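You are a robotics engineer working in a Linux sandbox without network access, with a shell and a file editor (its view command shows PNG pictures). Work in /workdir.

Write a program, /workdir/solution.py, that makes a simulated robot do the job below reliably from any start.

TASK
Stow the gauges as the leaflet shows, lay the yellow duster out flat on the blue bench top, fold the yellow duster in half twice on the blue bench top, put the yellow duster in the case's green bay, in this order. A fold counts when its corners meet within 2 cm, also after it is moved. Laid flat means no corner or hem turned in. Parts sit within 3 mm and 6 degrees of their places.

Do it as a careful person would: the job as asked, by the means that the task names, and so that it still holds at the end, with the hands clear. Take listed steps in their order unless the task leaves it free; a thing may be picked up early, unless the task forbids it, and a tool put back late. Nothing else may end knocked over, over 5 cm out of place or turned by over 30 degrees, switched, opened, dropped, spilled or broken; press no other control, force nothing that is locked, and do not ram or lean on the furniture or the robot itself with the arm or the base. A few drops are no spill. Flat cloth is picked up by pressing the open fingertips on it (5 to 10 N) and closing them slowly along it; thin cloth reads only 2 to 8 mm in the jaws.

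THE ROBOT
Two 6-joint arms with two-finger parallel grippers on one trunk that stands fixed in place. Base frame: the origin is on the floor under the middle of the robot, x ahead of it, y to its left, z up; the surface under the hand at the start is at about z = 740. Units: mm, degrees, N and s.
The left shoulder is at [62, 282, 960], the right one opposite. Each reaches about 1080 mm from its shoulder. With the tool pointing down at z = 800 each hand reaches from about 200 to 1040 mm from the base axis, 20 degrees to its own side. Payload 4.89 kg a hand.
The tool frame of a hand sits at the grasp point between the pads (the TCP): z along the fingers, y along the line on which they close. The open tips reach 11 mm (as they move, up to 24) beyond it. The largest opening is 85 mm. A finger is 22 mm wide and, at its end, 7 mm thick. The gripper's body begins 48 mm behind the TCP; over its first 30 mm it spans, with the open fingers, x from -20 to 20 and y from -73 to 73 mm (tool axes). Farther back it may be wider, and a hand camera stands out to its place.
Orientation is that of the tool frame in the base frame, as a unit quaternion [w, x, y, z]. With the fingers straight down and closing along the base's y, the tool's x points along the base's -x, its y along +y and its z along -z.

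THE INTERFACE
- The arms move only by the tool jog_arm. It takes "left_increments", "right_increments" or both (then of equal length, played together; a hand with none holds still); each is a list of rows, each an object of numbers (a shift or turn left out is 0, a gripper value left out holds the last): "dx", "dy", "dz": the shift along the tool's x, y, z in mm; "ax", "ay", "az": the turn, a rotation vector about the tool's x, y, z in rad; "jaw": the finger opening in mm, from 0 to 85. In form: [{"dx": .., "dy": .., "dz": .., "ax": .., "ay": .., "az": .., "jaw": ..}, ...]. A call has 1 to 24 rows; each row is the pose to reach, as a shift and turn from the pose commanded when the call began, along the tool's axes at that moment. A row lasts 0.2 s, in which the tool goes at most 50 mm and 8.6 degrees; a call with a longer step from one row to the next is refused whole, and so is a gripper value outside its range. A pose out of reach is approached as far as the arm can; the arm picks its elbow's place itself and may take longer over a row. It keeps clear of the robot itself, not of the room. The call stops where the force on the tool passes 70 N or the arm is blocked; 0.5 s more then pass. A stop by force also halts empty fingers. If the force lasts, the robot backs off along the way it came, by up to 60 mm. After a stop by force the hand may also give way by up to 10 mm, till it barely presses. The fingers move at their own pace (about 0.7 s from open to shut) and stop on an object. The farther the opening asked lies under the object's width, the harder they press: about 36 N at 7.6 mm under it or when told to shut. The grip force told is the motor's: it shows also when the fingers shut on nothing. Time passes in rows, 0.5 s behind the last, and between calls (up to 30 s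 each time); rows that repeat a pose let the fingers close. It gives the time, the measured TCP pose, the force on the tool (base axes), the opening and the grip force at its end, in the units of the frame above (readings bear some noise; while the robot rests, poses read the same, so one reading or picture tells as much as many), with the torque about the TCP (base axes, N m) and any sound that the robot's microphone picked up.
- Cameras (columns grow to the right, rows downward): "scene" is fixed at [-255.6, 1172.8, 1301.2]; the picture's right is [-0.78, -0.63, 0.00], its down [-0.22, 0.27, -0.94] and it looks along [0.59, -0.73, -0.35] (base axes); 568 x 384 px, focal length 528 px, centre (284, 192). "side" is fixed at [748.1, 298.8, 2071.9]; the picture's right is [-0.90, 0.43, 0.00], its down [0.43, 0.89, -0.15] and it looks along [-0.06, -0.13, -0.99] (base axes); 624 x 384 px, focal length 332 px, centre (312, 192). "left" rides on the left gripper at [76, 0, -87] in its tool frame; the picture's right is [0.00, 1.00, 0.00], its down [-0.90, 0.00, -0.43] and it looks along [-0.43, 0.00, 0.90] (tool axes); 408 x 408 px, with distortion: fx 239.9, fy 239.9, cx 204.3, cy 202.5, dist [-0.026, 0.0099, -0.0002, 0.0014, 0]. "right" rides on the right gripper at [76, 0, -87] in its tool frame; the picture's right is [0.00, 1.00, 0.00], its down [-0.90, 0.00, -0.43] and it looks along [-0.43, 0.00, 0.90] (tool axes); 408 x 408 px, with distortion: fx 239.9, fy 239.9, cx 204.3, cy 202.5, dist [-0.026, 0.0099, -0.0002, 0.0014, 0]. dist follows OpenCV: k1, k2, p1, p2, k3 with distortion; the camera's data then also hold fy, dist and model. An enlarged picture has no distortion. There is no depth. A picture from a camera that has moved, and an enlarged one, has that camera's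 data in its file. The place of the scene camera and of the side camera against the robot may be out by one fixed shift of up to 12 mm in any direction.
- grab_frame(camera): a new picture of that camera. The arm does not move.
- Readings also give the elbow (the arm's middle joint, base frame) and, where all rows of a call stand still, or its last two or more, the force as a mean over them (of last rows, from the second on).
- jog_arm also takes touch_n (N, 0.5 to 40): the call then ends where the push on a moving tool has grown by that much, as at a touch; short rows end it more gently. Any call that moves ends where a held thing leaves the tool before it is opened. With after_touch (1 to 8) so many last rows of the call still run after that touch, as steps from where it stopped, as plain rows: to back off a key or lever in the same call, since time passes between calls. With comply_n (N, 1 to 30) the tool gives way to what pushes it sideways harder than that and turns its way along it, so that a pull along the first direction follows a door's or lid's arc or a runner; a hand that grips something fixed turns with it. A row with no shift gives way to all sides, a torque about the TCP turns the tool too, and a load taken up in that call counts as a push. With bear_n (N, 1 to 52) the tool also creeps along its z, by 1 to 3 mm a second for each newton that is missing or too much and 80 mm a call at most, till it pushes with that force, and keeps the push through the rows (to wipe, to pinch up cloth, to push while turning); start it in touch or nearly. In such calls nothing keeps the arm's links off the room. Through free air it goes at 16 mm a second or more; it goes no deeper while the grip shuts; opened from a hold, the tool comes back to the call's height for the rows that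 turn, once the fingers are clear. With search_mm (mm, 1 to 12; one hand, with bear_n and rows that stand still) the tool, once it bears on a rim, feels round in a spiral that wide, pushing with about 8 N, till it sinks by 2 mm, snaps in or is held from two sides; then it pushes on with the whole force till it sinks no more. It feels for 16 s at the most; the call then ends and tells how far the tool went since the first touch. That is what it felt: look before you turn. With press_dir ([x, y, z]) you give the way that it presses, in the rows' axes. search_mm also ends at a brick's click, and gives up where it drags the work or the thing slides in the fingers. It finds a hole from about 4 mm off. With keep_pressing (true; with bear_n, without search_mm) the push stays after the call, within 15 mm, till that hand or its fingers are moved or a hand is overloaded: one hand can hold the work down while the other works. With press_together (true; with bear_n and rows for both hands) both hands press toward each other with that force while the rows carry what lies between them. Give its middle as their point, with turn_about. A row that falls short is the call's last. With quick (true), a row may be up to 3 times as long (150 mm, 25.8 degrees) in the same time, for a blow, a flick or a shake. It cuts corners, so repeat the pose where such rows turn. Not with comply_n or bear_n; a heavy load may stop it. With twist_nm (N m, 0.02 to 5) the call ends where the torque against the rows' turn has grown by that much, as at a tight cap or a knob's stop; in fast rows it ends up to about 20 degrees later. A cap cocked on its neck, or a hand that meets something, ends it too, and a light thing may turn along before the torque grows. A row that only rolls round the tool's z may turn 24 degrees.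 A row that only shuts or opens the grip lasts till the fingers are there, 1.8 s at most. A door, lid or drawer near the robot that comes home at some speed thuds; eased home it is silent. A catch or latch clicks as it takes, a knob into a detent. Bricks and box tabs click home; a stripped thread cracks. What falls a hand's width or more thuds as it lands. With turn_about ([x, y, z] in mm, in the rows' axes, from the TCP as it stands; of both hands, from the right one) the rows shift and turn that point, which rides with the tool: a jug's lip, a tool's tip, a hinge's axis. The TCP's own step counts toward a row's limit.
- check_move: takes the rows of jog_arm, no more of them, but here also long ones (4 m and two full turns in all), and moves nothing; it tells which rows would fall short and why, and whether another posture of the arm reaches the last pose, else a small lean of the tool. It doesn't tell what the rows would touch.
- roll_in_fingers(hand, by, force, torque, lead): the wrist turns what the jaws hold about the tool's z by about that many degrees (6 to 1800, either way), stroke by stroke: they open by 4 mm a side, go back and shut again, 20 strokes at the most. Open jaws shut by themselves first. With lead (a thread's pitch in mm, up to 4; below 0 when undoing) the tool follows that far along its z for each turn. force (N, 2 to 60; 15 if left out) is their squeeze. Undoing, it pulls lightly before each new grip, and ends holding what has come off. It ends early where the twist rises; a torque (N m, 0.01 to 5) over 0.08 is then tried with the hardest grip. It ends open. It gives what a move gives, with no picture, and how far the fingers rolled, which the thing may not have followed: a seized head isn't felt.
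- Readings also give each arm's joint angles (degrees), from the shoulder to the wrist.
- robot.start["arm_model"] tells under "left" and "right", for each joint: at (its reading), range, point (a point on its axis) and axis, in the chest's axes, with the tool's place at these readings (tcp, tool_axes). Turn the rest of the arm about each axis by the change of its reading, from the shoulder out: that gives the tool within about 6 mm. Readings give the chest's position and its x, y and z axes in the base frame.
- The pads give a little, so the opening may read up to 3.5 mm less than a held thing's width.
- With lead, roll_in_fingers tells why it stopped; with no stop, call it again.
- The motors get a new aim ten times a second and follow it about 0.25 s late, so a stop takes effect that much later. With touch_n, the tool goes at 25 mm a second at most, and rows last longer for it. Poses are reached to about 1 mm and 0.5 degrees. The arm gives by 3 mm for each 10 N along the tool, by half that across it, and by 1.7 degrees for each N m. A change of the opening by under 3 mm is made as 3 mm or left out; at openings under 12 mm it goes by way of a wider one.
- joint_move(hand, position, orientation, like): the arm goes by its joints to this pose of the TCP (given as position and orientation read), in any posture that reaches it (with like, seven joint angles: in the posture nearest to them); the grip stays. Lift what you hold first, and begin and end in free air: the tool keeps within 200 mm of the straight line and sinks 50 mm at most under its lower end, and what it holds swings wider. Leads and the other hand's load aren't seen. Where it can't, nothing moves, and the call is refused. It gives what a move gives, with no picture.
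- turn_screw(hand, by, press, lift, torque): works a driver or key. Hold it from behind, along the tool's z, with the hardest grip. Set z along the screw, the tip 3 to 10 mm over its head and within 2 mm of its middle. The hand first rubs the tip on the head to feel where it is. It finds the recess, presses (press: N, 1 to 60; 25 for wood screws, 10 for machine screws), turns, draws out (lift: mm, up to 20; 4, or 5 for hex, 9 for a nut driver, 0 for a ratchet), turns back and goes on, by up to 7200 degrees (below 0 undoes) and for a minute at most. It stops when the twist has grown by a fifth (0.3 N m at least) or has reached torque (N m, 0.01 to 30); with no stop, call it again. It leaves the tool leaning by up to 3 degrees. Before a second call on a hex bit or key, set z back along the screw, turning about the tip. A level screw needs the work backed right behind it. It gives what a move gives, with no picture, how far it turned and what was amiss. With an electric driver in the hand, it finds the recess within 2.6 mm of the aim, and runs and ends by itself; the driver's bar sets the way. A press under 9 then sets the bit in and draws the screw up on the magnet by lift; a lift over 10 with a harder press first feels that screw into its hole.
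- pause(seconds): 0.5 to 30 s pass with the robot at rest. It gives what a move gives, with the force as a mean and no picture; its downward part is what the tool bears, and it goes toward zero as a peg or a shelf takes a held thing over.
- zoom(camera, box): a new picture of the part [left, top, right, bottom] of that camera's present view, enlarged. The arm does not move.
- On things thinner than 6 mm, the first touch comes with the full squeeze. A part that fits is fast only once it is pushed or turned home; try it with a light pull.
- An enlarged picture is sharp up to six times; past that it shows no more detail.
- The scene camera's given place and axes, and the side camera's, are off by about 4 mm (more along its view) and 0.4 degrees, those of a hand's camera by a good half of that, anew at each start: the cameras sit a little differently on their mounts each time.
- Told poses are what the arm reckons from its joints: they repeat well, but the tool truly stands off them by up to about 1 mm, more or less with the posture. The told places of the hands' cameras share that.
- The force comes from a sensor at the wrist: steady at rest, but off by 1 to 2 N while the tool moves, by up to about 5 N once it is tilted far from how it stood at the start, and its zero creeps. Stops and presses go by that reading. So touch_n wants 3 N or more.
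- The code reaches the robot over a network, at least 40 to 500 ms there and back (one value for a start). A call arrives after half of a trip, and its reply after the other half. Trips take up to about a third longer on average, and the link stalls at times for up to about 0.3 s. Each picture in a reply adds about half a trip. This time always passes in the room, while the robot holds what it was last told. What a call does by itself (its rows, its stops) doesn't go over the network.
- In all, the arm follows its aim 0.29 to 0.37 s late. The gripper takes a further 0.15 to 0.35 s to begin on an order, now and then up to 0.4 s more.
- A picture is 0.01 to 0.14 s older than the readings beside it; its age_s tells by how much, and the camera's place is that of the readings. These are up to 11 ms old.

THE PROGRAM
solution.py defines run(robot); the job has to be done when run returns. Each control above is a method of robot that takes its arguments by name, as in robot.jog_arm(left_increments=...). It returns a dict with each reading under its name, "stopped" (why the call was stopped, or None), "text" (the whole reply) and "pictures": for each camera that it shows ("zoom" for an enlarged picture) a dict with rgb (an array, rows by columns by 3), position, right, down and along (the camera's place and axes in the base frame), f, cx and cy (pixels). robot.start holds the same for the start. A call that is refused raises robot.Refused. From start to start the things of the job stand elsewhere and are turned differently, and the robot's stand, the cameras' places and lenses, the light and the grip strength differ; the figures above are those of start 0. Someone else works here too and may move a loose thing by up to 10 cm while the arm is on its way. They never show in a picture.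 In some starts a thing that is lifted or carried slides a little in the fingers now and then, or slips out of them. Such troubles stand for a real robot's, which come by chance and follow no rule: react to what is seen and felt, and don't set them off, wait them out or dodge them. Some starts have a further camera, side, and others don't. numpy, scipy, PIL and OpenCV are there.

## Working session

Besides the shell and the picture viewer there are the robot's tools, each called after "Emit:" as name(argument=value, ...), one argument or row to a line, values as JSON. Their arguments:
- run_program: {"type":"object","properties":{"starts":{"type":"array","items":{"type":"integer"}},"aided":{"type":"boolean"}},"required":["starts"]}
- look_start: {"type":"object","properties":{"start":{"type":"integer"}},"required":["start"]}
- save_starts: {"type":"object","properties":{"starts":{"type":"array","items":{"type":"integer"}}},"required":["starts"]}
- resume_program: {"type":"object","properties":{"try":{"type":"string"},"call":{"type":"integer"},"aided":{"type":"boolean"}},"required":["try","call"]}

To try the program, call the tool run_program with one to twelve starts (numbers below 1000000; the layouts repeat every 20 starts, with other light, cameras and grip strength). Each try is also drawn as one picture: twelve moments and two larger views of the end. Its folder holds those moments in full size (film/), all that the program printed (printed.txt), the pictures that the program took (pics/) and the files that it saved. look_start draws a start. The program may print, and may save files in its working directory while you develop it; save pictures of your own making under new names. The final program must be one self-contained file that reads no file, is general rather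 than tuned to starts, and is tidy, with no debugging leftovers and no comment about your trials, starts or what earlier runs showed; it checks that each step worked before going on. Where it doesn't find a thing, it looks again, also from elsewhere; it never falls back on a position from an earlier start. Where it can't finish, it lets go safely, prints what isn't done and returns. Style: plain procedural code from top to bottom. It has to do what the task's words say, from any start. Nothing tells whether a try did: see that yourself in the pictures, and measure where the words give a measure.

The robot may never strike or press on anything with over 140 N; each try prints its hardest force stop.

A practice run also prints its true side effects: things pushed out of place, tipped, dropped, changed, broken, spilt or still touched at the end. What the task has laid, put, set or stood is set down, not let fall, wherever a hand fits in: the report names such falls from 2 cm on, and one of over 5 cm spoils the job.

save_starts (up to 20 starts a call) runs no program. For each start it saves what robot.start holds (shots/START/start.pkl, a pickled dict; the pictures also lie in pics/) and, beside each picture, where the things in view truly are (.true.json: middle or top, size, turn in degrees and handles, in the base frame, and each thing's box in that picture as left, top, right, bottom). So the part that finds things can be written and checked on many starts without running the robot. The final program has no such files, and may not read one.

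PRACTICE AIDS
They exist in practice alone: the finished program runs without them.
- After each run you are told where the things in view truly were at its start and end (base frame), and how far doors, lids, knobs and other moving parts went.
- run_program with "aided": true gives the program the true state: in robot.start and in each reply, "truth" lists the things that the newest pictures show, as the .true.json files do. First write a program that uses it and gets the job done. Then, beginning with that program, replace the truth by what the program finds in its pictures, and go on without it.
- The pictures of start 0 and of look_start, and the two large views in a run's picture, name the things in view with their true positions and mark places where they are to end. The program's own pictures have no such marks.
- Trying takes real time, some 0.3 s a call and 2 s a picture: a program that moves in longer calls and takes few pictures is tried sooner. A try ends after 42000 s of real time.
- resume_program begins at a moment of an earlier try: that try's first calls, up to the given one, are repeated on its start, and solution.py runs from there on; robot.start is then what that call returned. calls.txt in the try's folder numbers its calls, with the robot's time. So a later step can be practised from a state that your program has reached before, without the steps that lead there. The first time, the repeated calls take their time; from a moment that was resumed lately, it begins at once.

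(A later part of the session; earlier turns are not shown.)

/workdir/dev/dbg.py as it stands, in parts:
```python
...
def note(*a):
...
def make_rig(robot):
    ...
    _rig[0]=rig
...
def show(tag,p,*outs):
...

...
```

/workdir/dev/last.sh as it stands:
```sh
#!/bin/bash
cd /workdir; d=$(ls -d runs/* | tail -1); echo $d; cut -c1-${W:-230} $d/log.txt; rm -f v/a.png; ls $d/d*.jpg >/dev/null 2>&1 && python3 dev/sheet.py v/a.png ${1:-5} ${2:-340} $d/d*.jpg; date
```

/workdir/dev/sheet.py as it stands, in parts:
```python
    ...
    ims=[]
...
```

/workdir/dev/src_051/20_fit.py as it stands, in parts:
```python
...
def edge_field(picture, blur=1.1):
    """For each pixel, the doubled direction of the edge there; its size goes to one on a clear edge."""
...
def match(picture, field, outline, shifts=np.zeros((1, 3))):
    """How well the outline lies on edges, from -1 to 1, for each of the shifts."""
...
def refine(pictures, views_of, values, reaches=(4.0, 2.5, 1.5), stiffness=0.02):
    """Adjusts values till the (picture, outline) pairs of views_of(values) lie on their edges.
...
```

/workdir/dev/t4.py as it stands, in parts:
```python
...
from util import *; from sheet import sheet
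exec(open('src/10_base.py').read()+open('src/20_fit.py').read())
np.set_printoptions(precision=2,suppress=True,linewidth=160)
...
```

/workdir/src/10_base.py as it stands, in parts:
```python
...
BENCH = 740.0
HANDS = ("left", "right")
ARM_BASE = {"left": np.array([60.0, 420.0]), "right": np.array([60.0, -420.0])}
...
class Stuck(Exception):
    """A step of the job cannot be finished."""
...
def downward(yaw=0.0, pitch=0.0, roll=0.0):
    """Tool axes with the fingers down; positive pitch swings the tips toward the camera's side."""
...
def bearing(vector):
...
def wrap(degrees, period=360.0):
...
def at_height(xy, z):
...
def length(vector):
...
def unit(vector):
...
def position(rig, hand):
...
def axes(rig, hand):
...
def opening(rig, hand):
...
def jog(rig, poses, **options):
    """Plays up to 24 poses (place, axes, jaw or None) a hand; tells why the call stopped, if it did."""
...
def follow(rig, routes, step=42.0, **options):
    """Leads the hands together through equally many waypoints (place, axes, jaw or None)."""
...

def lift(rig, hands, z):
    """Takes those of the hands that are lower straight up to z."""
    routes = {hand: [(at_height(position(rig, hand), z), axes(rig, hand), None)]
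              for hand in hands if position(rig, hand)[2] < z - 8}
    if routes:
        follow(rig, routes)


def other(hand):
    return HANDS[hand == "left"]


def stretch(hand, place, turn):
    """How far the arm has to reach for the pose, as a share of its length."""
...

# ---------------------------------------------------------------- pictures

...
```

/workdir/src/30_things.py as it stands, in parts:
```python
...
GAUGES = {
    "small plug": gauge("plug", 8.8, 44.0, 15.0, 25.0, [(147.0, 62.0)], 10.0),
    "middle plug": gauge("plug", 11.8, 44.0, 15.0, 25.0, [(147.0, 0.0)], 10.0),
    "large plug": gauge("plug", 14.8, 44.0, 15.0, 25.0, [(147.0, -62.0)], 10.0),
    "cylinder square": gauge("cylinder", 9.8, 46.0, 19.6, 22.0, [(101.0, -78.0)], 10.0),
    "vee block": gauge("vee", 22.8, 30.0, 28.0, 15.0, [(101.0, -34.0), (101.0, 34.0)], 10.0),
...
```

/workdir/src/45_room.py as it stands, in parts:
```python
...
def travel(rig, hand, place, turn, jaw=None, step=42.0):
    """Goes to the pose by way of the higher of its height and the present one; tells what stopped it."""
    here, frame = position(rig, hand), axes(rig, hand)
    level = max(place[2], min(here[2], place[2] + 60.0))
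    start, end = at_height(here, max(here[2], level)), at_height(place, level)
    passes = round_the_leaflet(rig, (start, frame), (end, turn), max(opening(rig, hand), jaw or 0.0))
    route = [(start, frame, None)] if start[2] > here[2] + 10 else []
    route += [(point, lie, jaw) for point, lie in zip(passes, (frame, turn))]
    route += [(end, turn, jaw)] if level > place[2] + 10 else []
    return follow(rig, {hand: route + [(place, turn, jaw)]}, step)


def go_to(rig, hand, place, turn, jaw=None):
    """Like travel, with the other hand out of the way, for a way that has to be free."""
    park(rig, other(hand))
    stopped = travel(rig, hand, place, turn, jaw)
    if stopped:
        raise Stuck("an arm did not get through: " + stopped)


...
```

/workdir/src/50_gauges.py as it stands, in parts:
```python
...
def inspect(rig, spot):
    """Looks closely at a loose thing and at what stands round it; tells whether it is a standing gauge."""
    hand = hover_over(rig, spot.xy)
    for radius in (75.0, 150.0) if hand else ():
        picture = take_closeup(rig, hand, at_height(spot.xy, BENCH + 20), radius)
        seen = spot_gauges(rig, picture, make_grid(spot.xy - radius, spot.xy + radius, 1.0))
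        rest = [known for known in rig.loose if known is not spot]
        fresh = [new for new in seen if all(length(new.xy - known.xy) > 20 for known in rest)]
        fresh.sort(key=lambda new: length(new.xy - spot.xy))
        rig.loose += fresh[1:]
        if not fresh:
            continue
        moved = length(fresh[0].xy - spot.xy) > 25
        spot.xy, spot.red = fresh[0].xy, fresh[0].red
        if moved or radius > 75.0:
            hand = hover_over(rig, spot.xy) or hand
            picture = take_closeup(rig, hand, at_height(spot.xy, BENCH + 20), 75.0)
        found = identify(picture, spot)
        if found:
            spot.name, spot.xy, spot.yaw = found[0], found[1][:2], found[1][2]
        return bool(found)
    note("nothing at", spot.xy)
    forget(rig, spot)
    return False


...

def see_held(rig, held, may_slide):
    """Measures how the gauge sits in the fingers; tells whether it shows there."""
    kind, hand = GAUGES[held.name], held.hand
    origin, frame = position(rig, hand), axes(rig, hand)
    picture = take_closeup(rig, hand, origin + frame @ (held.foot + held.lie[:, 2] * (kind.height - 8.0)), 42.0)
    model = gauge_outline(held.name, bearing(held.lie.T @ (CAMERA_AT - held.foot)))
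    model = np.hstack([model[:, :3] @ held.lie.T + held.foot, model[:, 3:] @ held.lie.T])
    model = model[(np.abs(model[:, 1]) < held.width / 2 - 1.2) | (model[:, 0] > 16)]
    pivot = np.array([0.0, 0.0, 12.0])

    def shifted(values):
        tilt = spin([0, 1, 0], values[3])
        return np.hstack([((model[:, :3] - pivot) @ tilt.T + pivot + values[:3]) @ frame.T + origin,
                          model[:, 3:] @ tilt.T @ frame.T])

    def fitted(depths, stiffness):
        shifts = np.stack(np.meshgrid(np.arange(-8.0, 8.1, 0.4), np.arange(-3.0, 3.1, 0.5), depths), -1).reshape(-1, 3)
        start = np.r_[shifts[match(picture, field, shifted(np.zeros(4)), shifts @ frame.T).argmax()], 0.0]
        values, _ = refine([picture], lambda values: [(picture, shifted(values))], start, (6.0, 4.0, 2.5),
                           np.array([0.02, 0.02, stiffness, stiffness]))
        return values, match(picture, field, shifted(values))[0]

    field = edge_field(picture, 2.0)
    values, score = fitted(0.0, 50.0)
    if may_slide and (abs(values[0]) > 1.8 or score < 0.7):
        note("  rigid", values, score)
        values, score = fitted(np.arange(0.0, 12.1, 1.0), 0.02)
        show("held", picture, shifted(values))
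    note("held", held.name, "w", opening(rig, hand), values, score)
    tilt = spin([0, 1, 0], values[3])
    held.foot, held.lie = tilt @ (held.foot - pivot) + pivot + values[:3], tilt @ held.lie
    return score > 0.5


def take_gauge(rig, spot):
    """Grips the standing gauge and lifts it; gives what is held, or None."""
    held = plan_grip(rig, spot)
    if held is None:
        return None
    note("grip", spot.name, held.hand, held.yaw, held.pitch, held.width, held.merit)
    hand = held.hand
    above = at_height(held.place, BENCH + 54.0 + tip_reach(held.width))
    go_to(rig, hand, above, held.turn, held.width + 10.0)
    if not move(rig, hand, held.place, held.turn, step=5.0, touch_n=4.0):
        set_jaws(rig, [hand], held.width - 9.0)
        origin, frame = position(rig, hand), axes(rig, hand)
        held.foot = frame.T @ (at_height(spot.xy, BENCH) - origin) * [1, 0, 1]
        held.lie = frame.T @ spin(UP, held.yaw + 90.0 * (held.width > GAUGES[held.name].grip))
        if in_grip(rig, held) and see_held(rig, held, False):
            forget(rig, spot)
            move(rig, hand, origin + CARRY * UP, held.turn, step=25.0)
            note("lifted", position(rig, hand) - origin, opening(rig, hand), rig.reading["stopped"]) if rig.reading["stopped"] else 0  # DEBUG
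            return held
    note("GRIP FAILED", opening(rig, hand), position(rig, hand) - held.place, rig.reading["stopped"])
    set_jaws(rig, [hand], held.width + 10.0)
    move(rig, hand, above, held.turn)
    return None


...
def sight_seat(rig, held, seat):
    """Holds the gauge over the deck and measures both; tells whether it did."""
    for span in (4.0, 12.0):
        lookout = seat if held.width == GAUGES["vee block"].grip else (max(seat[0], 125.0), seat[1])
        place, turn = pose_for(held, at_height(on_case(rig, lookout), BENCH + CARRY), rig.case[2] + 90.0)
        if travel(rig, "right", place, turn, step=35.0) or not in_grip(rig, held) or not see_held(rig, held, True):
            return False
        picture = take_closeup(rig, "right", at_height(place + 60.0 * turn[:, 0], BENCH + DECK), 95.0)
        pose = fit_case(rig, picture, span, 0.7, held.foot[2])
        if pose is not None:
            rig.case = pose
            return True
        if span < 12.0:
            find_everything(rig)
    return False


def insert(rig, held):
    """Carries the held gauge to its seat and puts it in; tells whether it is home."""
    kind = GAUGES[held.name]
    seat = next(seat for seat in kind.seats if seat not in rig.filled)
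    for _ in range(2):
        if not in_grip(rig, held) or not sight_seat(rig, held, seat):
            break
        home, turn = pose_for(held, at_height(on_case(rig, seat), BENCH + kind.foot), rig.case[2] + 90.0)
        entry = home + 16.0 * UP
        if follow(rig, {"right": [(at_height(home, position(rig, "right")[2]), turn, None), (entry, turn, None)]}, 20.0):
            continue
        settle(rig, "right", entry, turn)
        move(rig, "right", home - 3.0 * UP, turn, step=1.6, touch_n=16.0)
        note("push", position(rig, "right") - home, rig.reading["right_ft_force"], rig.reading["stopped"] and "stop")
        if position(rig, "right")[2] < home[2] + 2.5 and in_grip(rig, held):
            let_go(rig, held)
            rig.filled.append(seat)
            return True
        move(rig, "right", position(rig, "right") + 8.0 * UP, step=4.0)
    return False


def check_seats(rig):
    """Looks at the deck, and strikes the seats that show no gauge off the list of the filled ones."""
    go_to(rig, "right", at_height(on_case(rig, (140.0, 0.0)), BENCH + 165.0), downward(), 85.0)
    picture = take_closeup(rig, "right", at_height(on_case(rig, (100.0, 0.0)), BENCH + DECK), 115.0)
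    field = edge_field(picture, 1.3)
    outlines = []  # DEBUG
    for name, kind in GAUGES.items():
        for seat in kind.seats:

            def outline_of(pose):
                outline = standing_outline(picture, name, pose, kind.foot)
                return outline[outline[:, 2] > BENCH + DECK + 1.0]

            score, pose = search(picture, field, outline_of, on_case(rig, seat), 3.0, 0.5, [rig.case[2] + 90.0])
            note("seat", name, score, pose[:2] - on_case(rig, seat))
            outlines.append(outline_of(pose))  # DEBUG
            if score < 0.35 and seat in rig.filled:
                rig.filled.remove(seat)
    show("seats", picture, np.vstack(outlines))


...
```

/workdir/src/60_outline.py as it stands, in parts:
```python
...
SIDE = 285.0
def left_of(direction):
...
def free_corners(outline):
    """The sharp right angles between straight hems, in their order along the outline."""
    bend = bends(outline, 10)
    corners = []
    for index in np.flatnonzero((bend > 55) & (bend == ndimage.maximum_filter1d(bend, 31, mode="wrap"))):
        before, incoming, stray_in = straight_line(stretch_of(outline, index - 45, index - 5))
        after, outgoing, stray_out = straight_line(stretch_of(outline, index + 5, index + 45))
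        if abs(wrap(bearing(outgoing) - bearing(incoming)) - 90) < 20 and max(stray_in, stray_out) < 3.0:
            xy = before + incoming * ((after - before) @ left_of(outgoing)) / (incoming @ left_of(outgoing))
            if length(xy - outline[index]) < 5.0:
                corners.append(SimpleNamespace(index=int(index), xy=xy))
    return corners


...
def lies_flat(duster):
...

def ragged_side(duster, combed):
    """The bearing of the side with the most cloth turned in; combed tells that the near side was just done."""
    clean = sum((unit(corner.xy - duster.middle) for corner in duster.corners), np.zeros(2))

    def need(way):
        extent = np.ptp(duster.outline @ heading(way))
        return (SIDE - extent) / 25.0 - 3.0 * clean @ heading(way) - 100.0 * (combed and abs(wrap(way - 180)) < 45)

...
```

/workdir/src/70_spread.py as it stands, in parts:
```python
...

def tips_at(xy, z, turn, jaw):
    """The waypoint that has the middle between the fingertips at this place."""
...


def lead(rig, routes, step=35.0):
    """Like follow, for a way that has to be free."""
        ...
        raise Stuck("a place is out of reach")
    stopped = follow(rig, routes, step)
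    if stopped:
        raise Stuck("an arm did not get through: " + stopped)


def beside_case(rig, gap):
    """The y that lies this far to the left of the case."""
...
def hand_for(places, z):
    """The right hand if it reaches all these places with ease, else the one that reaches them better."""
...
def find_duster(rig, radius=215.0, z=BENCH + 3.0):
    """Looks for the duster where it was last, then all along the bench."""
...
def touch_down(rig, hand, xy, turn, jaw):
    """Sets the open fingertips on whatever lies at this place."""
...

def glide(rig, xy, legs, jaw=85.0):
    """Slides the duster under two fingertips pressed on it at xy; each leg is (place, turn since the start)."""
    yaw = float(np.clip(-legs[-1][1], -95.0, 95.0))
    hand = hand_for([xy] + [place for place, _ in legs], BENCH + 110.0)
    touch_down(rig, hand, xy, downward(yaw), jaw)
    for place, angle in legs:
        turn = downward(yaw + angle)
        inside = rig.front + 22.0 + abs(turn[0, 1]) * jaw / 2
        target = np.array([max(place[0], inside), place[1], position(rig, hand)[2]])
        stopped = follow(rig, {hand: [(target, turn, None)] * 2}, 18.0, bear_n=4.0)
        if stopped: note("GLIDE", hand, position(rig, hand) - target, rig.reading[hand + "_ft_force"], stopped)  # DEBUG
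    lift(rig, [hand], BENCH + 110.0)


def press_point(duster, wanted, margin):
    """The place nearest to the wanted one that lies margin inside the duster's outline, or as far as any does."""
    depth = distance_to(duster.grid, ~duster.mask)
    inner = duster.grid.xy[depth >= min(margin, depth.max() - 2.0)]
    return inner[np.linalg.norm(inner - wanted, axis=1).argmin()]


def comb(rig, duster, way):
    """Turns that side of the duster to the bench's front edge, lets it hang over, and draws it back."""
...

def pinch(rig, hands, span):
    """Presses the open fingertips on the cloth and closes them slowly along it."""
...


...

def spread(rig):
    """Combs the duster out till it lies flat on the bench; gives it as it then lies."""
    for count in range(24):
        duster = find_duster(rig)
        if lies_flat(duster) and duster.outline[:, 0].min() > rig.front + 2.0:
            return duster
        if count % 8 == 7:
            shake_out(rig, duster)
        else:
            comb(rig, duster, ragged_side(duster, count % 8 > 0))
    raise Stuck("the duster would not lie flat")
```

View /workdir/v/a.png

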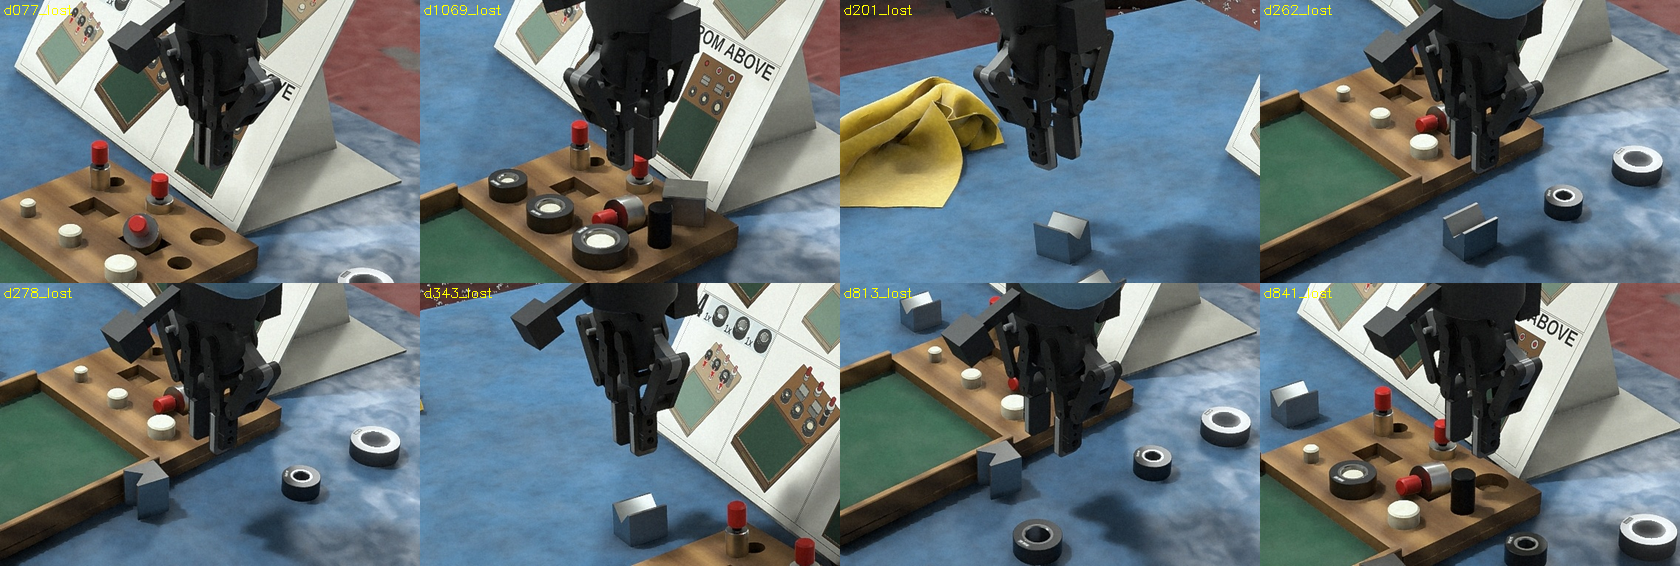

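```bash
cd /workdir && grep "grip \|LOST\|rigid\|set down\|push" runs/052_start66/log.txt | awk '{ if ($3=="grip") printf "\n%s %s %s: ", $1,$4,$5; else if ($3=="LOST") printf "LOST@(%s %s %s) %s ", $6,$7,$8,$0~/row 3 /?"lift":"carry"; else if ($3=="rigid") printf "slid(%s %s) ",$4,$5; else printf "%s ",$3 }' | cut -c1-100 | awk '{printf "%s | ", $0} END {print ""}' | cut -c1-3500; for s in 62 73; do echo == $s; sed -n '/seat large ring/,$p' runs/052_start$s/log.txt | cut -c1-200; tail -4 runs/052_start$s/calls.txt; done; grep -h "seat " runs/052_start{62,69,70}/log.txt | cut -c1-70
```

```text
 | [30 middle plug: slid([-0.33 -0.04) push  | [47 small plug: slid([ 0.27) push slid([-1.75 -0.29) push  | [70 large plug: LOST@([ 790.6 -213.7) carry  | [181 cylinder square: push  | [195 vee block: LOST@([656.9 128.1 846.9]) lift  | [205 vee block: set  | [222 vee block: set  | [239 vee block: set  | [256 vee block: LOST@([ 662.4 -325.7) lift  | [266 vee block: LOST@([ 663.7 -326.3) carry  | [286 vee block: set  | [303 vee block: set  | [320 vee block: set  | [337 vee block: LOST@([743.1 16.4 847.1]) lift  | [347 vee block: slid([ 2.8) set  | [364 vee block: slid([ 2.08) set  | [381 vee block: set  | [398 vee block: set  | [415 vee block: set  | [432 vee block: set  | [449 vee block: set  | [466 vee block: set  | [483 vee block: set  | [500 vee block: set  | [517 vee block: set  | [534 vee block: set  | [551 vee block: set  | [568 vee block: slid([2.6 0.34) set  | [585 vee block: set  | [602 vee block: set  | [619 vee block: set  | [636 vee block: set  | [653 vee block: set  | [670 vee block: set  | [687 vee block: set  | [704 vee block: set  | [721 vee block: set  | [738 vee block: set  | [755 vee block: set  | [772 vee block: set  | [789 vee block: slid([3.16 0.39) set  | [806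 middle ring: LOST@([ 649.1 -328.7) carry  | [819 middle ring: push  | [834 small ring: LOST@([ 761.3 -220.) carry  | [848 small ring: push  | [863 large ring: push  | [977 vee block: set  | [994 vee block: set  | [1011 vee block: set  | [1028 vee block: set  | [1045 vee block: set  | [1062 vee block: LOST@([ 744.2 -195.3) carry  | 
== 62
[182 336s] seat large ring 0.82 [0.  0.5]
[184 341s] duster [446.9 265.1] [224. 213.] -80.88 share 0.41 whole 3  0.42 [[487,356,741],[539,242,749],[470,154,741],[343,365,741]]
[184 341s] comb 99.12
[193 366s] duster [436.1  21.7] [291. 271.] -25.6 share 0.68 CUT 2  0.7 [[277,-51,698],[371,204,741],[623,74,741],[388,-38,741]]
[195 369s] duster [435.8  20.2] [292. 274.] -25.58 share 0.68 whole 2  0.7 [[277,-51,698],[371,204,741],[623,74,741],[388,-38,741]]
[195 369s] comb 244.42
[204 392s] duster [498.3  53.3] [286. 286.] 2.55 share 0.98 whole 4 FLAT 0.99 [[349,190,741],[633,202,741],[644,-83,741],[363,-88,741]]
[209 416s] holding 2.9 3.2
[212 429s] holding 2.9 3.2
[218 445s] duster [400.7  10. ] [290. 144.] 89.76 share 0.5 whole 4  0.52 [[333,156,743],[330,150,741],[332,-136,742],[330,-129,743]]
[218 445s] jut -24.0 89.76 29.97
[227 466s] duster [426.2 -17.7] [289. 146.] -0.91 share 0.5 whole 4  0.51 [[571,52,743],[565,54,741],[283,53,736],[289,55,741]]
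[227 466s] front 302.0 304
[227 466s] jut 19.31 -0.91 2.35
[230 480s] clamped [-0.1, -1.2, -2.3] [-0.1, -0.4, 2.0]
[231 482s] holding 2.9 14.8
[233 490s] holding 2.9 15.1
[239 506s] duster [506.  -26.4] [149. 149.] -84.28 share 0.26 whole 4  0.27 [[570,46,742],[564,48,741],[568,52,745],[570,53,744]]
[241 509s] case [ 514.25 -269.76   -0.18] 0.95 206
[241 509s] jut -126.38 185.72 -6.37
[246 525s] GLIDE right [-0.9  1.4 -0.3] [0.7, 0.2, 4.8] fell short
[247 526s] GLIDE right [104.7  86.4   0. ] [0.6, 0.2, 4.6] fell short
248 529.0 s jog_arm
249 531.8 s jog_arm
250 533.2 s pause
251 535.1 s jog_arm
== 73
[198 349s] seat large ring 0.81 [0.5 0. ]
[201 356s] duster [696.7 387.8] [247. 195.] 34.3 share 0.39 whole 1  0.4 [[732,451,741],[782,382,767],[697,270,741],[567,397,741]]
[201 356s] comb 124.3
[212 385s] duster [606.1 166.8] [312. 205.] -35.4 share 0.61 CUT 2  0.63 [[419,180,737],[546,298,741],[784,146,741],[609,36,741]]
[214 387s] duster [605.7 167.5] [314. 205.] -35.29 share 0.62 whole 3  0.63 [[419,180,737],[546,298,741],[784,146,741],[609,36,741]]
[214 387s] comb 54.71
[226 422s] duster [646.9 156.3] [286. 250.] 64.42 share 0.76 whole 4  0.78 [[696,-27,741],[481,109,741],[606,322,741],[800,239,741]]
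[226 422s] comb 334.42
[238 458s] duster [636.4 147.1] [282. 275.] 6.84 share 0.79 whole 4  0.8 [[479,245,741],[762,276,741],[785,41,741],[550,-2,741]]
[238 458s] comb 96.84
[250 492s] duster [636.2 157.4] [293. 255.] 7.01 share 0.82 whole 4  0.83 [[514,14,741],[485,269,741],[768,271,741],[793,62,741]]
[250 492s] comb 277.01
[262 526s] duster [600.7 130.2] [282. 279.] -73.17 share 0.75 whole 4  0.77 [[440,173,741],[691,305,741],[746,25,741],[535,-6,741]]
[262 526s] comb 16.83
[274 561s] duster [620.6 158.3] [291. 285.] 9.89 share 0.9 whole 4  0.91 [[784,55,741],[502,-8,741],[460,277,741],[747,272,741]]
[274 561s] comb 99.89
[286 594s] duster [649.1 151.8] [288. 287.] 1.1 share 1.0 whole 4 FLAT 1.0 [[784,296,741],[790,9,741],[505,5,741],[501,286,741]]
[291 620s] holding 2.8 2.8
[294 633s] holding 2.8 2.8
[300 649s] duster [550.4 104.2] [288. 145.] -89.35 share 0.51 whole 4  0.53 [[478,247,741],[480,-40,741],[479,-41,743],[480,246,743]]
[300 649s] jut -26.0 90.65 76.11
[309 669s] duster [577.2  32.6] [288. 144.] -0.62 share 0.51 whole 4  0.51 [[718,102,741],[434,105,734],[433,106,736],[717,100,743]]
[309 669s] front 454.5 308
[309 669s] jut 20.97 -0.62 4.51
[312 683s] clamped [1.2, -2.4, 7.6] [0.5, -1.1, -0.2]
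[313 685s] holding 2.4 10.0
[315 693s] holding 2.8 9.2
[321 708s] duster [661.6  32.2] [153. 152.] 0.4 share 0.28 whole 4  0.29 [[713,99,741],[723,104,745],[735,102,743],[710,99,742]]
[323 711s] case [ 666.73 -170.21    0.19] 0.95 206
[323 711s] jut -131.03 180.4 3.82
[328 726s] GLIDE right [-0.6   1.05 -0.1 ] [0.6, -0.5, 3.9] fell short
[329 727s] GLIDE right [105.04  86.05   0.  ] [0.8, -0.5, 4.0] fell short
330 729.8 s jog_arm
331 732.4 s jog_arm
332 733.7 s pause
333 735.4 s jog_arm
[182 336s] seat small plug 0.75 [-1.  0.]
[182 336s] seat middle plug 0.76 [-1.   0.5]
[182 336s] seat large plug 0.77 [-0.5  0.5]
[182 336s] seat cylinder square 0.89 [-0.5  0.5]
[182 336s] seat vee block 0.81 [0. 0.]
[182 336s] seat vee block 0.82 [ 0.  -0.5]
[182 336s] seat small ring 0.87 [0. 0.]
[182 336s] seat middle ring 0.83 [0.  0.5]
[182 336s] seat large ring 0.82 [0.  0.5]
[178 251s] seat small plug 0.78 [0.5 1. ]
[178 251s] seat middle plug 0.77 [-0.5  0. ]
[178 251s] seat large plug 0.8 [0.  0.5]
[178 251s] seat cylinder square 0.89 [0. 1.]
[178 251s] seat vee block 0.82 [0. 0.]
[178 251s] seat vee block 0.87 [0. 1.]
[178 251s] seat small ring 0.87 [0.5 0.5]
[178 251s] seat middle ring 0.87 [0.  0.5]
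[178 251s] seat large ring 0.85 [0.  0.5]
[188 265s] seat small plug 0.79 [1. 0.]
[188 265s] seat middle plug 0.21 [0.5 0.5]
[188 265s] seat large plug 0.76 [0.5 0. ]
[188 265s] seat cylinder square 0.89 [-0.5  0.5]
[188 265s] seat vee block 0.83 [-0.5  0. ]
[188 265s] seat vee block 0.88 [0.5 0.5]
[188 265s] seat small ring 0.86 [-0.5  0.5]
[188 265s] seat middle ring 0.84 [-0.5  0.5]
[188 265s] seat large ring 0.84 [-0.5  0. ]
[282 358s] seat small plug 0.81 [ 3. -1.]
[282 358s] seat middle plug 0.36 [-3. -1.]
[282 358s] seat large plug 0.78 [ 2.5 -1. ]
[282 358s] seat cylinder square 0.89 [1. 0.]
[282 358s] seat vee block 0.83 [ 1.5 -1. ]
[282 358s] seat vee block 0.84 [ 2.5 -0.5]
[282 358s] seat small ring 0.88 [ 2.  -0.5]
[282 358s] seat middle ring 0.84 [ 1.5 -0.5]
[282 358s] seat large ring 0.84 [ 1.5 -0.5]
```

```bash
cd /workdir && sed -n '/seat large ring/,$p' runs/052_start69/log.txt | cut -c1-170 | grep -v CUT | head -40; python3 dev/sheet.py v/a.png 7 270 $(ls runs/052_start69/d*top.jpg | head -21) $(ls runs/052_start73/d*top.jpg | sed -n '1p;3,8p')
```

```text
[178 251s] seat large ring 0.85 [0.  0.5]
[181 257s] duster [633.  307.8] [235. 220.] 22.77 share 0.43 whole 2  0.43 [[673,406,741],[693,323,748],[646,191,741],[491,367,741]]
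[181 257s] comb 22.77
[192 287s] duster [505.6  98.2] [297. 212.] 2.96 share 0.59 whole 4  0.6 [[371,-15,746],[355,128,741],[597,210,741],[653,-1,741]]
[192 287s] comb 272.96
[201 310s] duster [557.9 105.2] [285. 206.] -74.32 share 0.57 whole 4  0.58 [[460,222,744],[605,266,741],[695,8,741],[490,-31,741]]
[201 310s] comb 15.68
[210 334s] duster [547.7 101.2] [287. 199.] 81.28 share 0.59 whole 4  0.6 [[623,-55,745],[457,-8,741],[467,234,741],[668,227,741]]
[210 334s] comb 351.28
[219 359s] duster [543.  112.7] [291. 201.] -79.44 share 0.61 whole 4  0.62 [[424,222,745],[591,270,741],[669,-5,741],[467,-24,741]]
[219 359s] comb 10.56
[228 384s] duster [549.2 106.9] [288. 192.] 82.88 share 0.59 whole 4  0.61 [[626,-48,745],[458,-7,741],[470,245,741],[662,236,741]]
[228 384s] comb 352.88
[238 410s] duster [545.4 109.5] [288. 193.] -78.16 share 0.6 whole 4  0.61 [[424,219,745],[592,266,741],[666,-11,741],[475,-25,741]]
[238 410s] comb 11.84
[247 434s] duster [553.1 104.6] [291. 184.] 85.6 share 0.6 whole 4  0.61 [[632,-47,745],[459,-15,741],[473,247,741],[656,239,741]]
[247 434s] shake out
[264 486s] duster [498.5  85.2] [369. 146.] -10.89 share 0.39 whole 0  0.41 [[685,118,757],[435,21,741],[299,67,724],[409,109,741]]
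[264 486s] comb 79.11
[273 509s] duster [584.6 116.9] [372. 149.] -81.02 share 0.4 whole 1  0.42 [[489,288,746],[669,81,741],[649,-65,741],[587,38,741]]
[273 509s] comb 8.98
[282 534s] duster [573.1  97.7] [373. 152.] 78.46 share 0.42 whole 0  0.43 [[603,-98,747],[508,159,741],[567,291,741],[596,174,741]]
[282 534s] comb 348.46
[291 559s] duster [577.  129.8] [376. 147.] -80.57 share 0.41 whole 1  0.43 [[484,302,748],[660,93,741],[645,-53,741],[581,48,741]]
[291 559s] comb 9.43
[300 584s] duster [577.5  90.1] [372. 151.] 86.75 share 0.42 whole 1  0.43 [[636,-99,747],[505,141,741],[541,280,741],[590,170,741]]
[300 584s] comb 356.75
[310 610s] duster [577.8 128.2] [376. 148.] -80.07 share 0.42 whole 1  0.43 [[483,300,747],[662,89,741],[648,-54,741],[582,46,741]]
[310 610s] comb 9.93
[319 635s] duster [574.1  89.9] [372. 152.] 85.76 share 0.43 whole 1  0.43 [[629,-100,747],[502,144,741],[540,281,741],[589,171,741]]
[319 635s] comb 355.76
[329 661s] duster [575.3 132.7] [376. 147.] -77.65 share 0.42 whole 1  0.44 [[475,302,746],[661,95,741],[652,-47,741],[582,50,741]]
[329 661s] shake out
[344 705s] duster [546.9  90.5] [280. 152.] -3.62 share 0.34 whole 1  0.34 [[577,88,755],[474,123,744],[410,154,741],[504,33,762]]
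[344 705s] comb 266.38
[353 727s] duster [589.2 103.4] [276. 151.] -87.06 share 0.33 whole 0  0.34 [[594,74,751],[615,178,744],[635,245,741],[531,138,762]]
[353 727s] comb 2.94
[363 753s] duster [550.7 135.4] [229. 182.] -78.87 share 0.34 whole 1  0.34 [[578,154,751],[531,59,744],[487,4,741],[621,75,761]]
[363 753s] comb -78.87
[372 775s] duster [592.2 140. ] [226. 189.] 3.02 share 0.34 whole 0  0.35 [[605,109,753],[523,172,744],[476,224,741],[518,85,753]]
```

View /workdir/v/a.png

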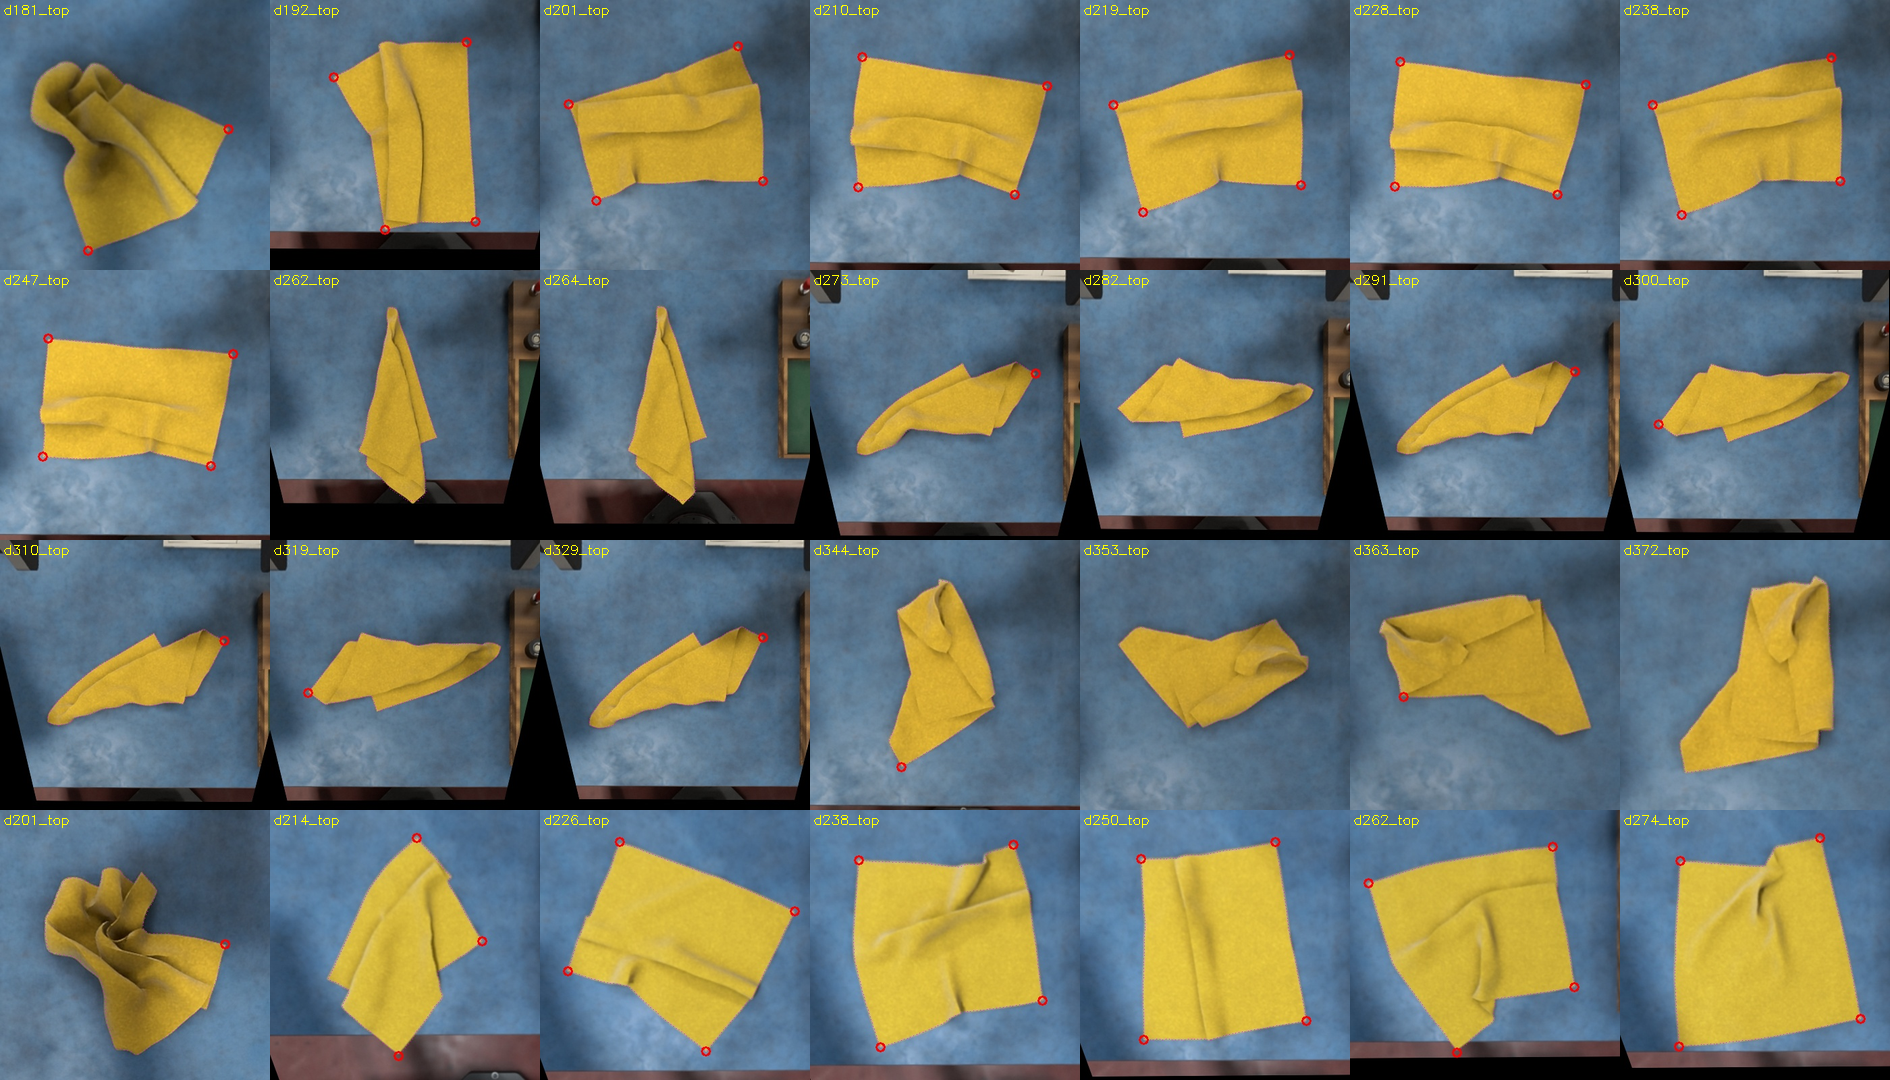

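```bash
cd /workdir
python3 - <<'E'
p='src/10_base.py'; s=open(p).read()
a=s.index('def lift('); b=s.index('def other(')
s=s[:a]+s[b:]
s=s.replace('''# ---------------------------------------------------------------- pictures''','''def in_reach(hand, place, turn):
    """The place, drawn back toward the robot as far as the arm needs."""
    place = np.array(place, float)
    while stretch(hand, place, turn) > 0.97 and place[0] > 300.0:
        place[0] -= 8.0
    return place


def lift(rig, hands, z):
    """Takes those of the hands that are lower up to z."""
    routes = {}
    for hand in hands:
        here, turn = position(rig, hand), axes(rig, hand)
        if here[2] < z - 8:
            routes[hand] = [(in_reach(hand, at_height(here, top), turn), turn, None) for top in (min(here[2] + 45.0, z), z)]
    if routes:
        follow(rig, routes)


# ---------------------------------------------------------------- pictures''')
open(p,'w').write(s)

p='src/45_room.py'; s=open(p).read()
s=s.replace('''    start, end = at_height(here, max(here[2], level)), at_height(place, level)
''','''    start, end = in_reach(hand, at_height(here, max(here[2], level)), frame), in_reach(hand, at_height(place, level), turn)
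''')
a=s.index('def go_to(')
s=s[:a]+'''def insist(stopped):
    if stopped:
        raise Stuck("an arm did not get through: " + stopped)


def park(rig, hand):
    """Takes a hand up and back to its own side."""
    place = np.array([470.0, 1.1 * ARM_BASE[hand][1], 1040.0])
    if length(position(rig, hand) - place) > 15:
        lift(rig, [hand], 880.0)
        insist(travel(rig, hand, place, downward()))


def go_to(rig, hand, place, turn, jaw=None):
    """Like travel, with the other hand out of the way, for a way that has to be free."""
    park(rig, other(hand))
    insist(travel(rig, hand, place, turn, jaw))


'''
s=s.replace("    level = max(place[2], min(here[2], place[2] + 60.0))","    level = max(place[2], min(here[2], place[2] + 60.0))")
open(p,'w').write(s)

p='src/50_gauges.py'; s=open(p).read()
a=s.index('    pivot = np.array([0.0, 0.0, 12.0])'); b=s.index('def take_gauge(')
s=s[:a]+'''    field = edge_field(picture, 2.0)

    def shifted(shift):
        return np.hstack([(model[:, :3] + shift) @ frame.T + origin, model[:, 3:] @ frame.T])

    def fitted(forward, down, stiffness):
        shifts = np.stack(np.meshgrid(forward, np.arange(-3.0, 3.1, 0.5), down), -1).reshape(-1, 3)
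        start = shifts[match(picture, field, shifted(np.zeros(3)), shifts @ frame.T).argmax()]
        return refine([picture], lambda shift: [(picture, shifted(shift))], start, (6.0, 4.0, 2.5), np.array(stiffness))[0]

    shift = fitted(np.arange(-8.0, 8.1, 0.4), 0.0, (0.02, 0.02, 50.0))
    if abs(shift[0]) > play:
        note("  rigid", shift)
        shift = fitted(0.0, np.arange(-12.0, 14.1, 0.5), (50.0, 0.02, 0.02))
        show("held", picture, shifted(shift))
    score = match(picture, field, shifted(shift))[0]
    note("held", held.name, "w", opening(rig, hand), shift, score)
    held.foot = held.foot + shift
    return score > 0.45


'''+s[b:]
s=s.replace('''def see_held(rig, held, may_slide):
    """Measures how the gauge sits in the fingers; tells whether it shows there."""''','''def see_held(rig, held, play):
    """Measures how the gauge sits in the fingers, and tells whether it shows there.

    One that seems to have moved across them by more than play has slid along them."""''')
s=s.replace("see_held(rig, held, False)","see_held(rig, held, 99.0)").replace("see_held(rig, held, True)","see_held(rig, held, 1.4)")
s=s.replace("touch_n=16.0","touch_n=11.0")
s=s.replace('''20.0):
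            continue''','''20.0):
            note("ENTRY", rig.reading["stopped"], position(rig, "right") - entry)
            continue''')
s=s.replace("if score < 0.35 and","if score < 0.55 and")
open(p,'w').write(s)

p='src/60_outline.py'; s=open(p).read()
s=s.replace("SimpleNamespace(index=int(index), xy=xy)","SimpleNamespace(xy=xy, incoming=incoming, outgoing=outgoing)")
s=s.replace('''def ragged_side(''','''def slack_hem(duster):
    """The two neighbouring free corners that lie nearest together, if they are too near; else None."""
    pairs = [(first, second) for first, second in zip(duster.corners, duster.corners[1:] + duster.corners[:1])
             if 150.0 < length(second.xy - first.xy) < SIDE - 10.0
             and min(first.outgoing @ unit(second.xy - first.xy), second.incoming @ unit(second.xy - first.xy)) > 0.75]
    return min(pairs, key=lambda pair: length(pair[1].xy - pair[0].xy) + 0.6 * abs(pair[1].xy[0] - pair[0].xy[0]) ** 2
               / length(pair[1].xy - pair[0].xy) * 0.15, default=None)


def ragged_side(''')
open(p,'w').write(s)

p='src/70_spread.py'; s=open(p).read()
s=s.replace('''    stopped = follow(rig, routes, step)
    if stopped:
        raise Stuck("an arm did not get through: " + stopped)
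''','''    insist(follow(rig, routes, step))
''')
a=s.index('def glide('); b=s.index('def press_point(')
s=s[:a]+'''def glide(rig, xy, legs, jaw=85.0):
    """Slides the duster under two fingertips pressed on it at xy; each leg is (place, turn since the start).

    The fingertips end side by side along the bench's edge, as nearly as the wrist allows."""
    hand = hand_for([xy] + [place for place, _ in legs], BENCH + 110.0)
    low, high = WRIST_RANGE[hand]
    total = legs[-1][1]
    yaw = min(np.arange(max(low, low - total), min(high, high - total), 1.0),
              key=lambda yaw: abs(wrap(yaw + total, 180.0)) + abs(yaw + total) / 20)
    touch_down(rig, hand, xy, downward(yaw), jaw)
    turned = 0.0
    for place, angle in legs:
        turn, here = downward(yaw + angle), position(rig, hand)
        target = np.array([max(place[0], rig.front + 22.0 + abs(turn[0, 1]) * jaw / 2), place[1], here[2]])
        route = [((here + target) / 2, downward(yaw + (turned + angle) / 2), None)] + [(target, turn, None)] * 2
        stopped = follow(rig, {hand: route}, 18.0, bear_n=4.0)
        if stopped: note("GLIDE", hand, position(rig, hand) - target, rig.reading[hand + "_ft_force"], stopped)  # DEBUG
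        turned = angle
    lift(rig, [hand], BENCH + 110.0)


'''+s[b:]
s=s.replace('''def tips_at(''','''WRIST_RANGE = {"left": (-160.0, 130.0), "right": (-105.0, 168.0)}


def tips_at(''')
s=s.replace('''def pinch(''','''def pull_taut(rig, first, second):
    """Presses on two neighbouring corners, one with each hand, and draws them apart till their hem is straight."""
    along = unit(second.xy - first.xy)
    middle = (first.xy + second.xy) / 2
    middle[1] = max(middle[1], beside_case(rig, SIDE / 2 + 15.0))
    jaw, routes = 30.0, {}
    for corner, hem, sign in ((first, first.outgoing, 1.0), (second, second.incoming, -1.0)):
        hand = "right" if sign * along[1] > 0 else "left"
        ends = ((corner.xy, hem), (middle - sign * (SIDE / 2 + 3.0) * along, along))
        routes[hand] = [(xy + 19.0 * sign * way + 32.0 * left_of(way), downward(bearing(sign * way), -6.0)) for xy, way in ends]
    note("pull", first.xy, second.xy)
    lift(rig, HANDS, 940.0)
    lead(rig, {hand: [tips_at(xy, z, turn, jaw) for z in (900.0, BENCH + 25.0)] for hand, ((xy, turn), _) in routes.items()})
    lead(rig, {hand: [tips_at(xy, BENCH + 5.0, turn, jaw)] for hand, ((xy, turn), _) in routes.items()}, 5.0)
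    jog(rig, {hand: [(position(rig, hand), axes(rig, hand), None)] * 4 for hand in HANDS}, bear_n=5.0)
    follow(rig, {hand: [(at_height(tips_at(xy, 0.0, turn, jaw)[0], position(rig, hand)[2]), turn, None)] * 2
                 for hand, (_, (xy, turn)) in routes.items()}, 7.0, bear_n=5.0)
    note("pulled", *[rig.reading[hand + "_ft_force"] for hand in HANDS], rig.reading["stopped"])
    lift(rig, HANDS, BENCH + 110.0)


def pinch(''')
a=s.index('def spread(')
s=s[:a]+'''def spread(rig):
    """Combs and pulls the duster out till it lies flat on the bench; gives it as it then lies."""
    combed, pulled_at = False, 0.0
    for count in range(30):
        duster = find_duster(rig)
        if lies_flat(duster) and duster.outline[:, 0].min() > rig.front + 2.0:
            return duster
        pair = slack_hem(duster) if count and abs(duster.share - pulled_at) > 0.015 else None
        if pair is None:
            comb(rig, duster, ragged_side(duster, combed))
            combed = True
            continue
        askew = wrap(bearing(pair[1].xy - pair[0].xy) - 90.0, 180.0)
        home = np.array([rig.front + 180.0, beside_case(rig, 195.0)])
        if abs(askew) > 35.0 or length(duster.centre - home) > 70.0 or duster.outline[:, 0].min() < rig.front + 5.0:
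            note("square up", askew)
            glide(rig, press_point(duster, duster.centre, 60.0), [(home + [0.0, 20.0], -askew)])
            rig.duster_at, combed = home, False
        else:
            pull_taut(rig, *pair)
            pulled_at = duster.share
    raise Stuck("the duster would not lie flat")


'''
open(p,'w').write(s)
E
cat > dev/mkres.py <<'E'
import sys,re
L=open(f'runs/{sys.argv[1]}/log.txt').read().split('\n')
def nums(l): return [float(x) for x in re.findall(r'-?\d+\.?\d*',l.split(']',1)[1])]
cal=nums([l for l in L if 'calibration' in l][-1]); sv=nums([l for l in L if ' survey' in l][0])
cs=nums([l for l in L if '] case' in l][-1])
open('dev/res.py','w').write(f'''def resumed(robot,at=(0,0),filled=None):
    rig=make_rig(robot); rig.front={sv[0]}; rig.case=np.array({cs[:3]}); rig.leaflet=np.array({sv[4:7]}); rig.camera_fix['right']=np.array({cal[3:9]}); rig.duster_at=np.array(at,float)
    rig.filled=[s for k in GAUGES.values() for s in k.seats] if filled is None else filled
    return rig
''')
print(open('dev/res.py').read())
E
python3 dev/mkres.py 052_start69
cat > dev/c1.py <<'E'
def run(robot):
    rig=resumed(robot,(505,98))
    spread(rig)
E
dev/cb.sh
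```

```text
def resumed(robot,at=(0,0),filled=None):
    rig=make_rig(robot); rig.front=347.5; rig.case=np.array([563.56, -219.27, -0.13]); rig.leaflet=np.array([829.83, -141.2, -0.72]); rig.camera_fix['right']=np.array([1.94, 0.42, 5.23, -0.1, 0.03, -0.06]); rig.duster_at=np.array(at,float)
    rig.filled=[s for k in GAUGES.values() for s in k.seats] if filled is None else filled
    return rig

1659 solution.py
```

Emit:
resume_program(
  try="052_start69",
  call=192,
  aided=true,
)

```text
start 69: the program ran to its end; ended at 383 s after 46 calls; force stops 0; side effects: none; picture: runs/053_start69/film.png
truly, at the start (base frame, mm): small setting ring middle [522.0, -381.0, 748.0], turned -94.0 degrees; small master plug middle [781.0, -261.0, 762.0], turned 179.0 degrees; middle setting ring middle [704.0, -77.0, 748.0], turned -78.0 degrees; middle master plug middle [788.0, -60.0, 762.0], turned 43.0 degrees; large setting ring middle [702.0, -403.0, 748.0], turned 41.0 degrees; large master plug middle [621.0, -71.0, 762.0], turned 115.0 degrees; small vee block middle [712.0, 68.0, 755.0], turned 20.0 degrees; small vee block middle [625.0, 64.0, 755.0], turned 123.0 degrees; cylinder square middle [507.0, -35.0, 763.0], turned 32.0 degrees; yellow duster middle [632.0, 335.0, 754.0], its own corners [[673.0, 406.0, 741.0], [693.0, 323.0, 748.0], [646.0, 191.0, 741.0], [491.0, 367.0, 741.0]], 43% lying open; blue bench top top [700.0, -10.0, 740.0], turned -90.0 degrees; case's green bay top [493.0, -220.0, 750.0], turned -90.0 degrees; wooden case middle [565.0, -220.0, 757.0], turned -90.0 degrees; leaflet middle [928.0, -141.0, 873.0], turned -91.0 degrees
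truly, at the end (base frame, mm): small setting ring middle [617.0, -156.0, 770.0], turned -99.0 degrees; small master plug middle [712.0, -158.0, 772.0], turned 180.0 degrees; middle setting ring middle [617.0, -216.0, 770.0], turned -18.0 degrees; middle master plug middle [712.0, -220.0, 772.0], turned 43.0 degrees; large setting ring middle [617.0, -282.0, 770.0], turned 41.0 degrees; large master plug middle [712.0, -282.0, 772.0], turned 114.0 degrees; small vee block middle [666.0, -254.0, 765.0], turned 90.0 degrees; small vee block middle [666.0, -186.0, 765.0], turned -90.0 degrees; cylinder square middle [666.0, -298.0, 773.0], turned 32.0 degrees; yellow duster middle [528.0, 66.0, 741.0], its own corners [[381.0, -71.0, 744.0], [394.0, 211.0, 741.0], [671.0, 208.0, 741.0], [667.0, -79.0, 741.0]], 100% lying open; blue bench top top [700.0, -10.0, 740.0], turned -90.0 degrees; case's green bay top [493.0, -220.0, 750.0], turned -90.0 degrees
```

```bash
cd /workdir && W=170 dev/last.sh 6 300
```

```text
runs/053_start69
[5 289s] duster [506.1  98.2] [298. 212.] 3.01 share 0.59 whole 4  0.6 [[371,-15,746],[355,128,741],[597,210,741],[653,-1,741]]
[5 289s] comb 273.01
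[14 311s] duster [557.1 105.4] [285. 206.] -74.26 share 0.57 whole 4  0.58 [[459,222,744],[604,266,741],[694,9,741],[489,-31,741]]
[14 311s] square up -73.84
[21 326s] duster [521.5 125.9] [286. 196.] -33.48 share 0.57 whole 4  0.58 [[352,122,745],[438,246,741],[674,144,741],[588,-34,741]]
[21 326s] square up -35.53
[28 339s] duster [529.8  92.5] [288. 192.] -0.25 share 0.59 whole 4  0.6 [[388,-3,746],[409,181,741],[649,188,741],[670,-4,741]]
[28 339s] pull [408.38 181.48] [385.56  -2.88]
[32 350s] pulled [-0.4, -2.1, 8.6] [0.1, 1.7, 7.1] None
[37 361s] duster [521.3  86.2] [287. 283.] 0.55 share 0.84 whole 4  0.85 [[383,-57,743],[405,227,741],[667,168,741],[668,-37,741]]
[37 361s] pull [665.39 -36.09] [664.11 168.19]
[41 371s] pulled [0.0, -1.7, 6.3] [0.3, 2.1, 7.9] None
[46 383s] duster [525.8  67.3] [288. 287.] 88.88 share 0.99 whole 4 FLAT 1.0 [[381,-71,744],[394,211,741],[671,208,741],[667,-79,741]]
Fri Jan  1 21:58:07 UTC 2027
```

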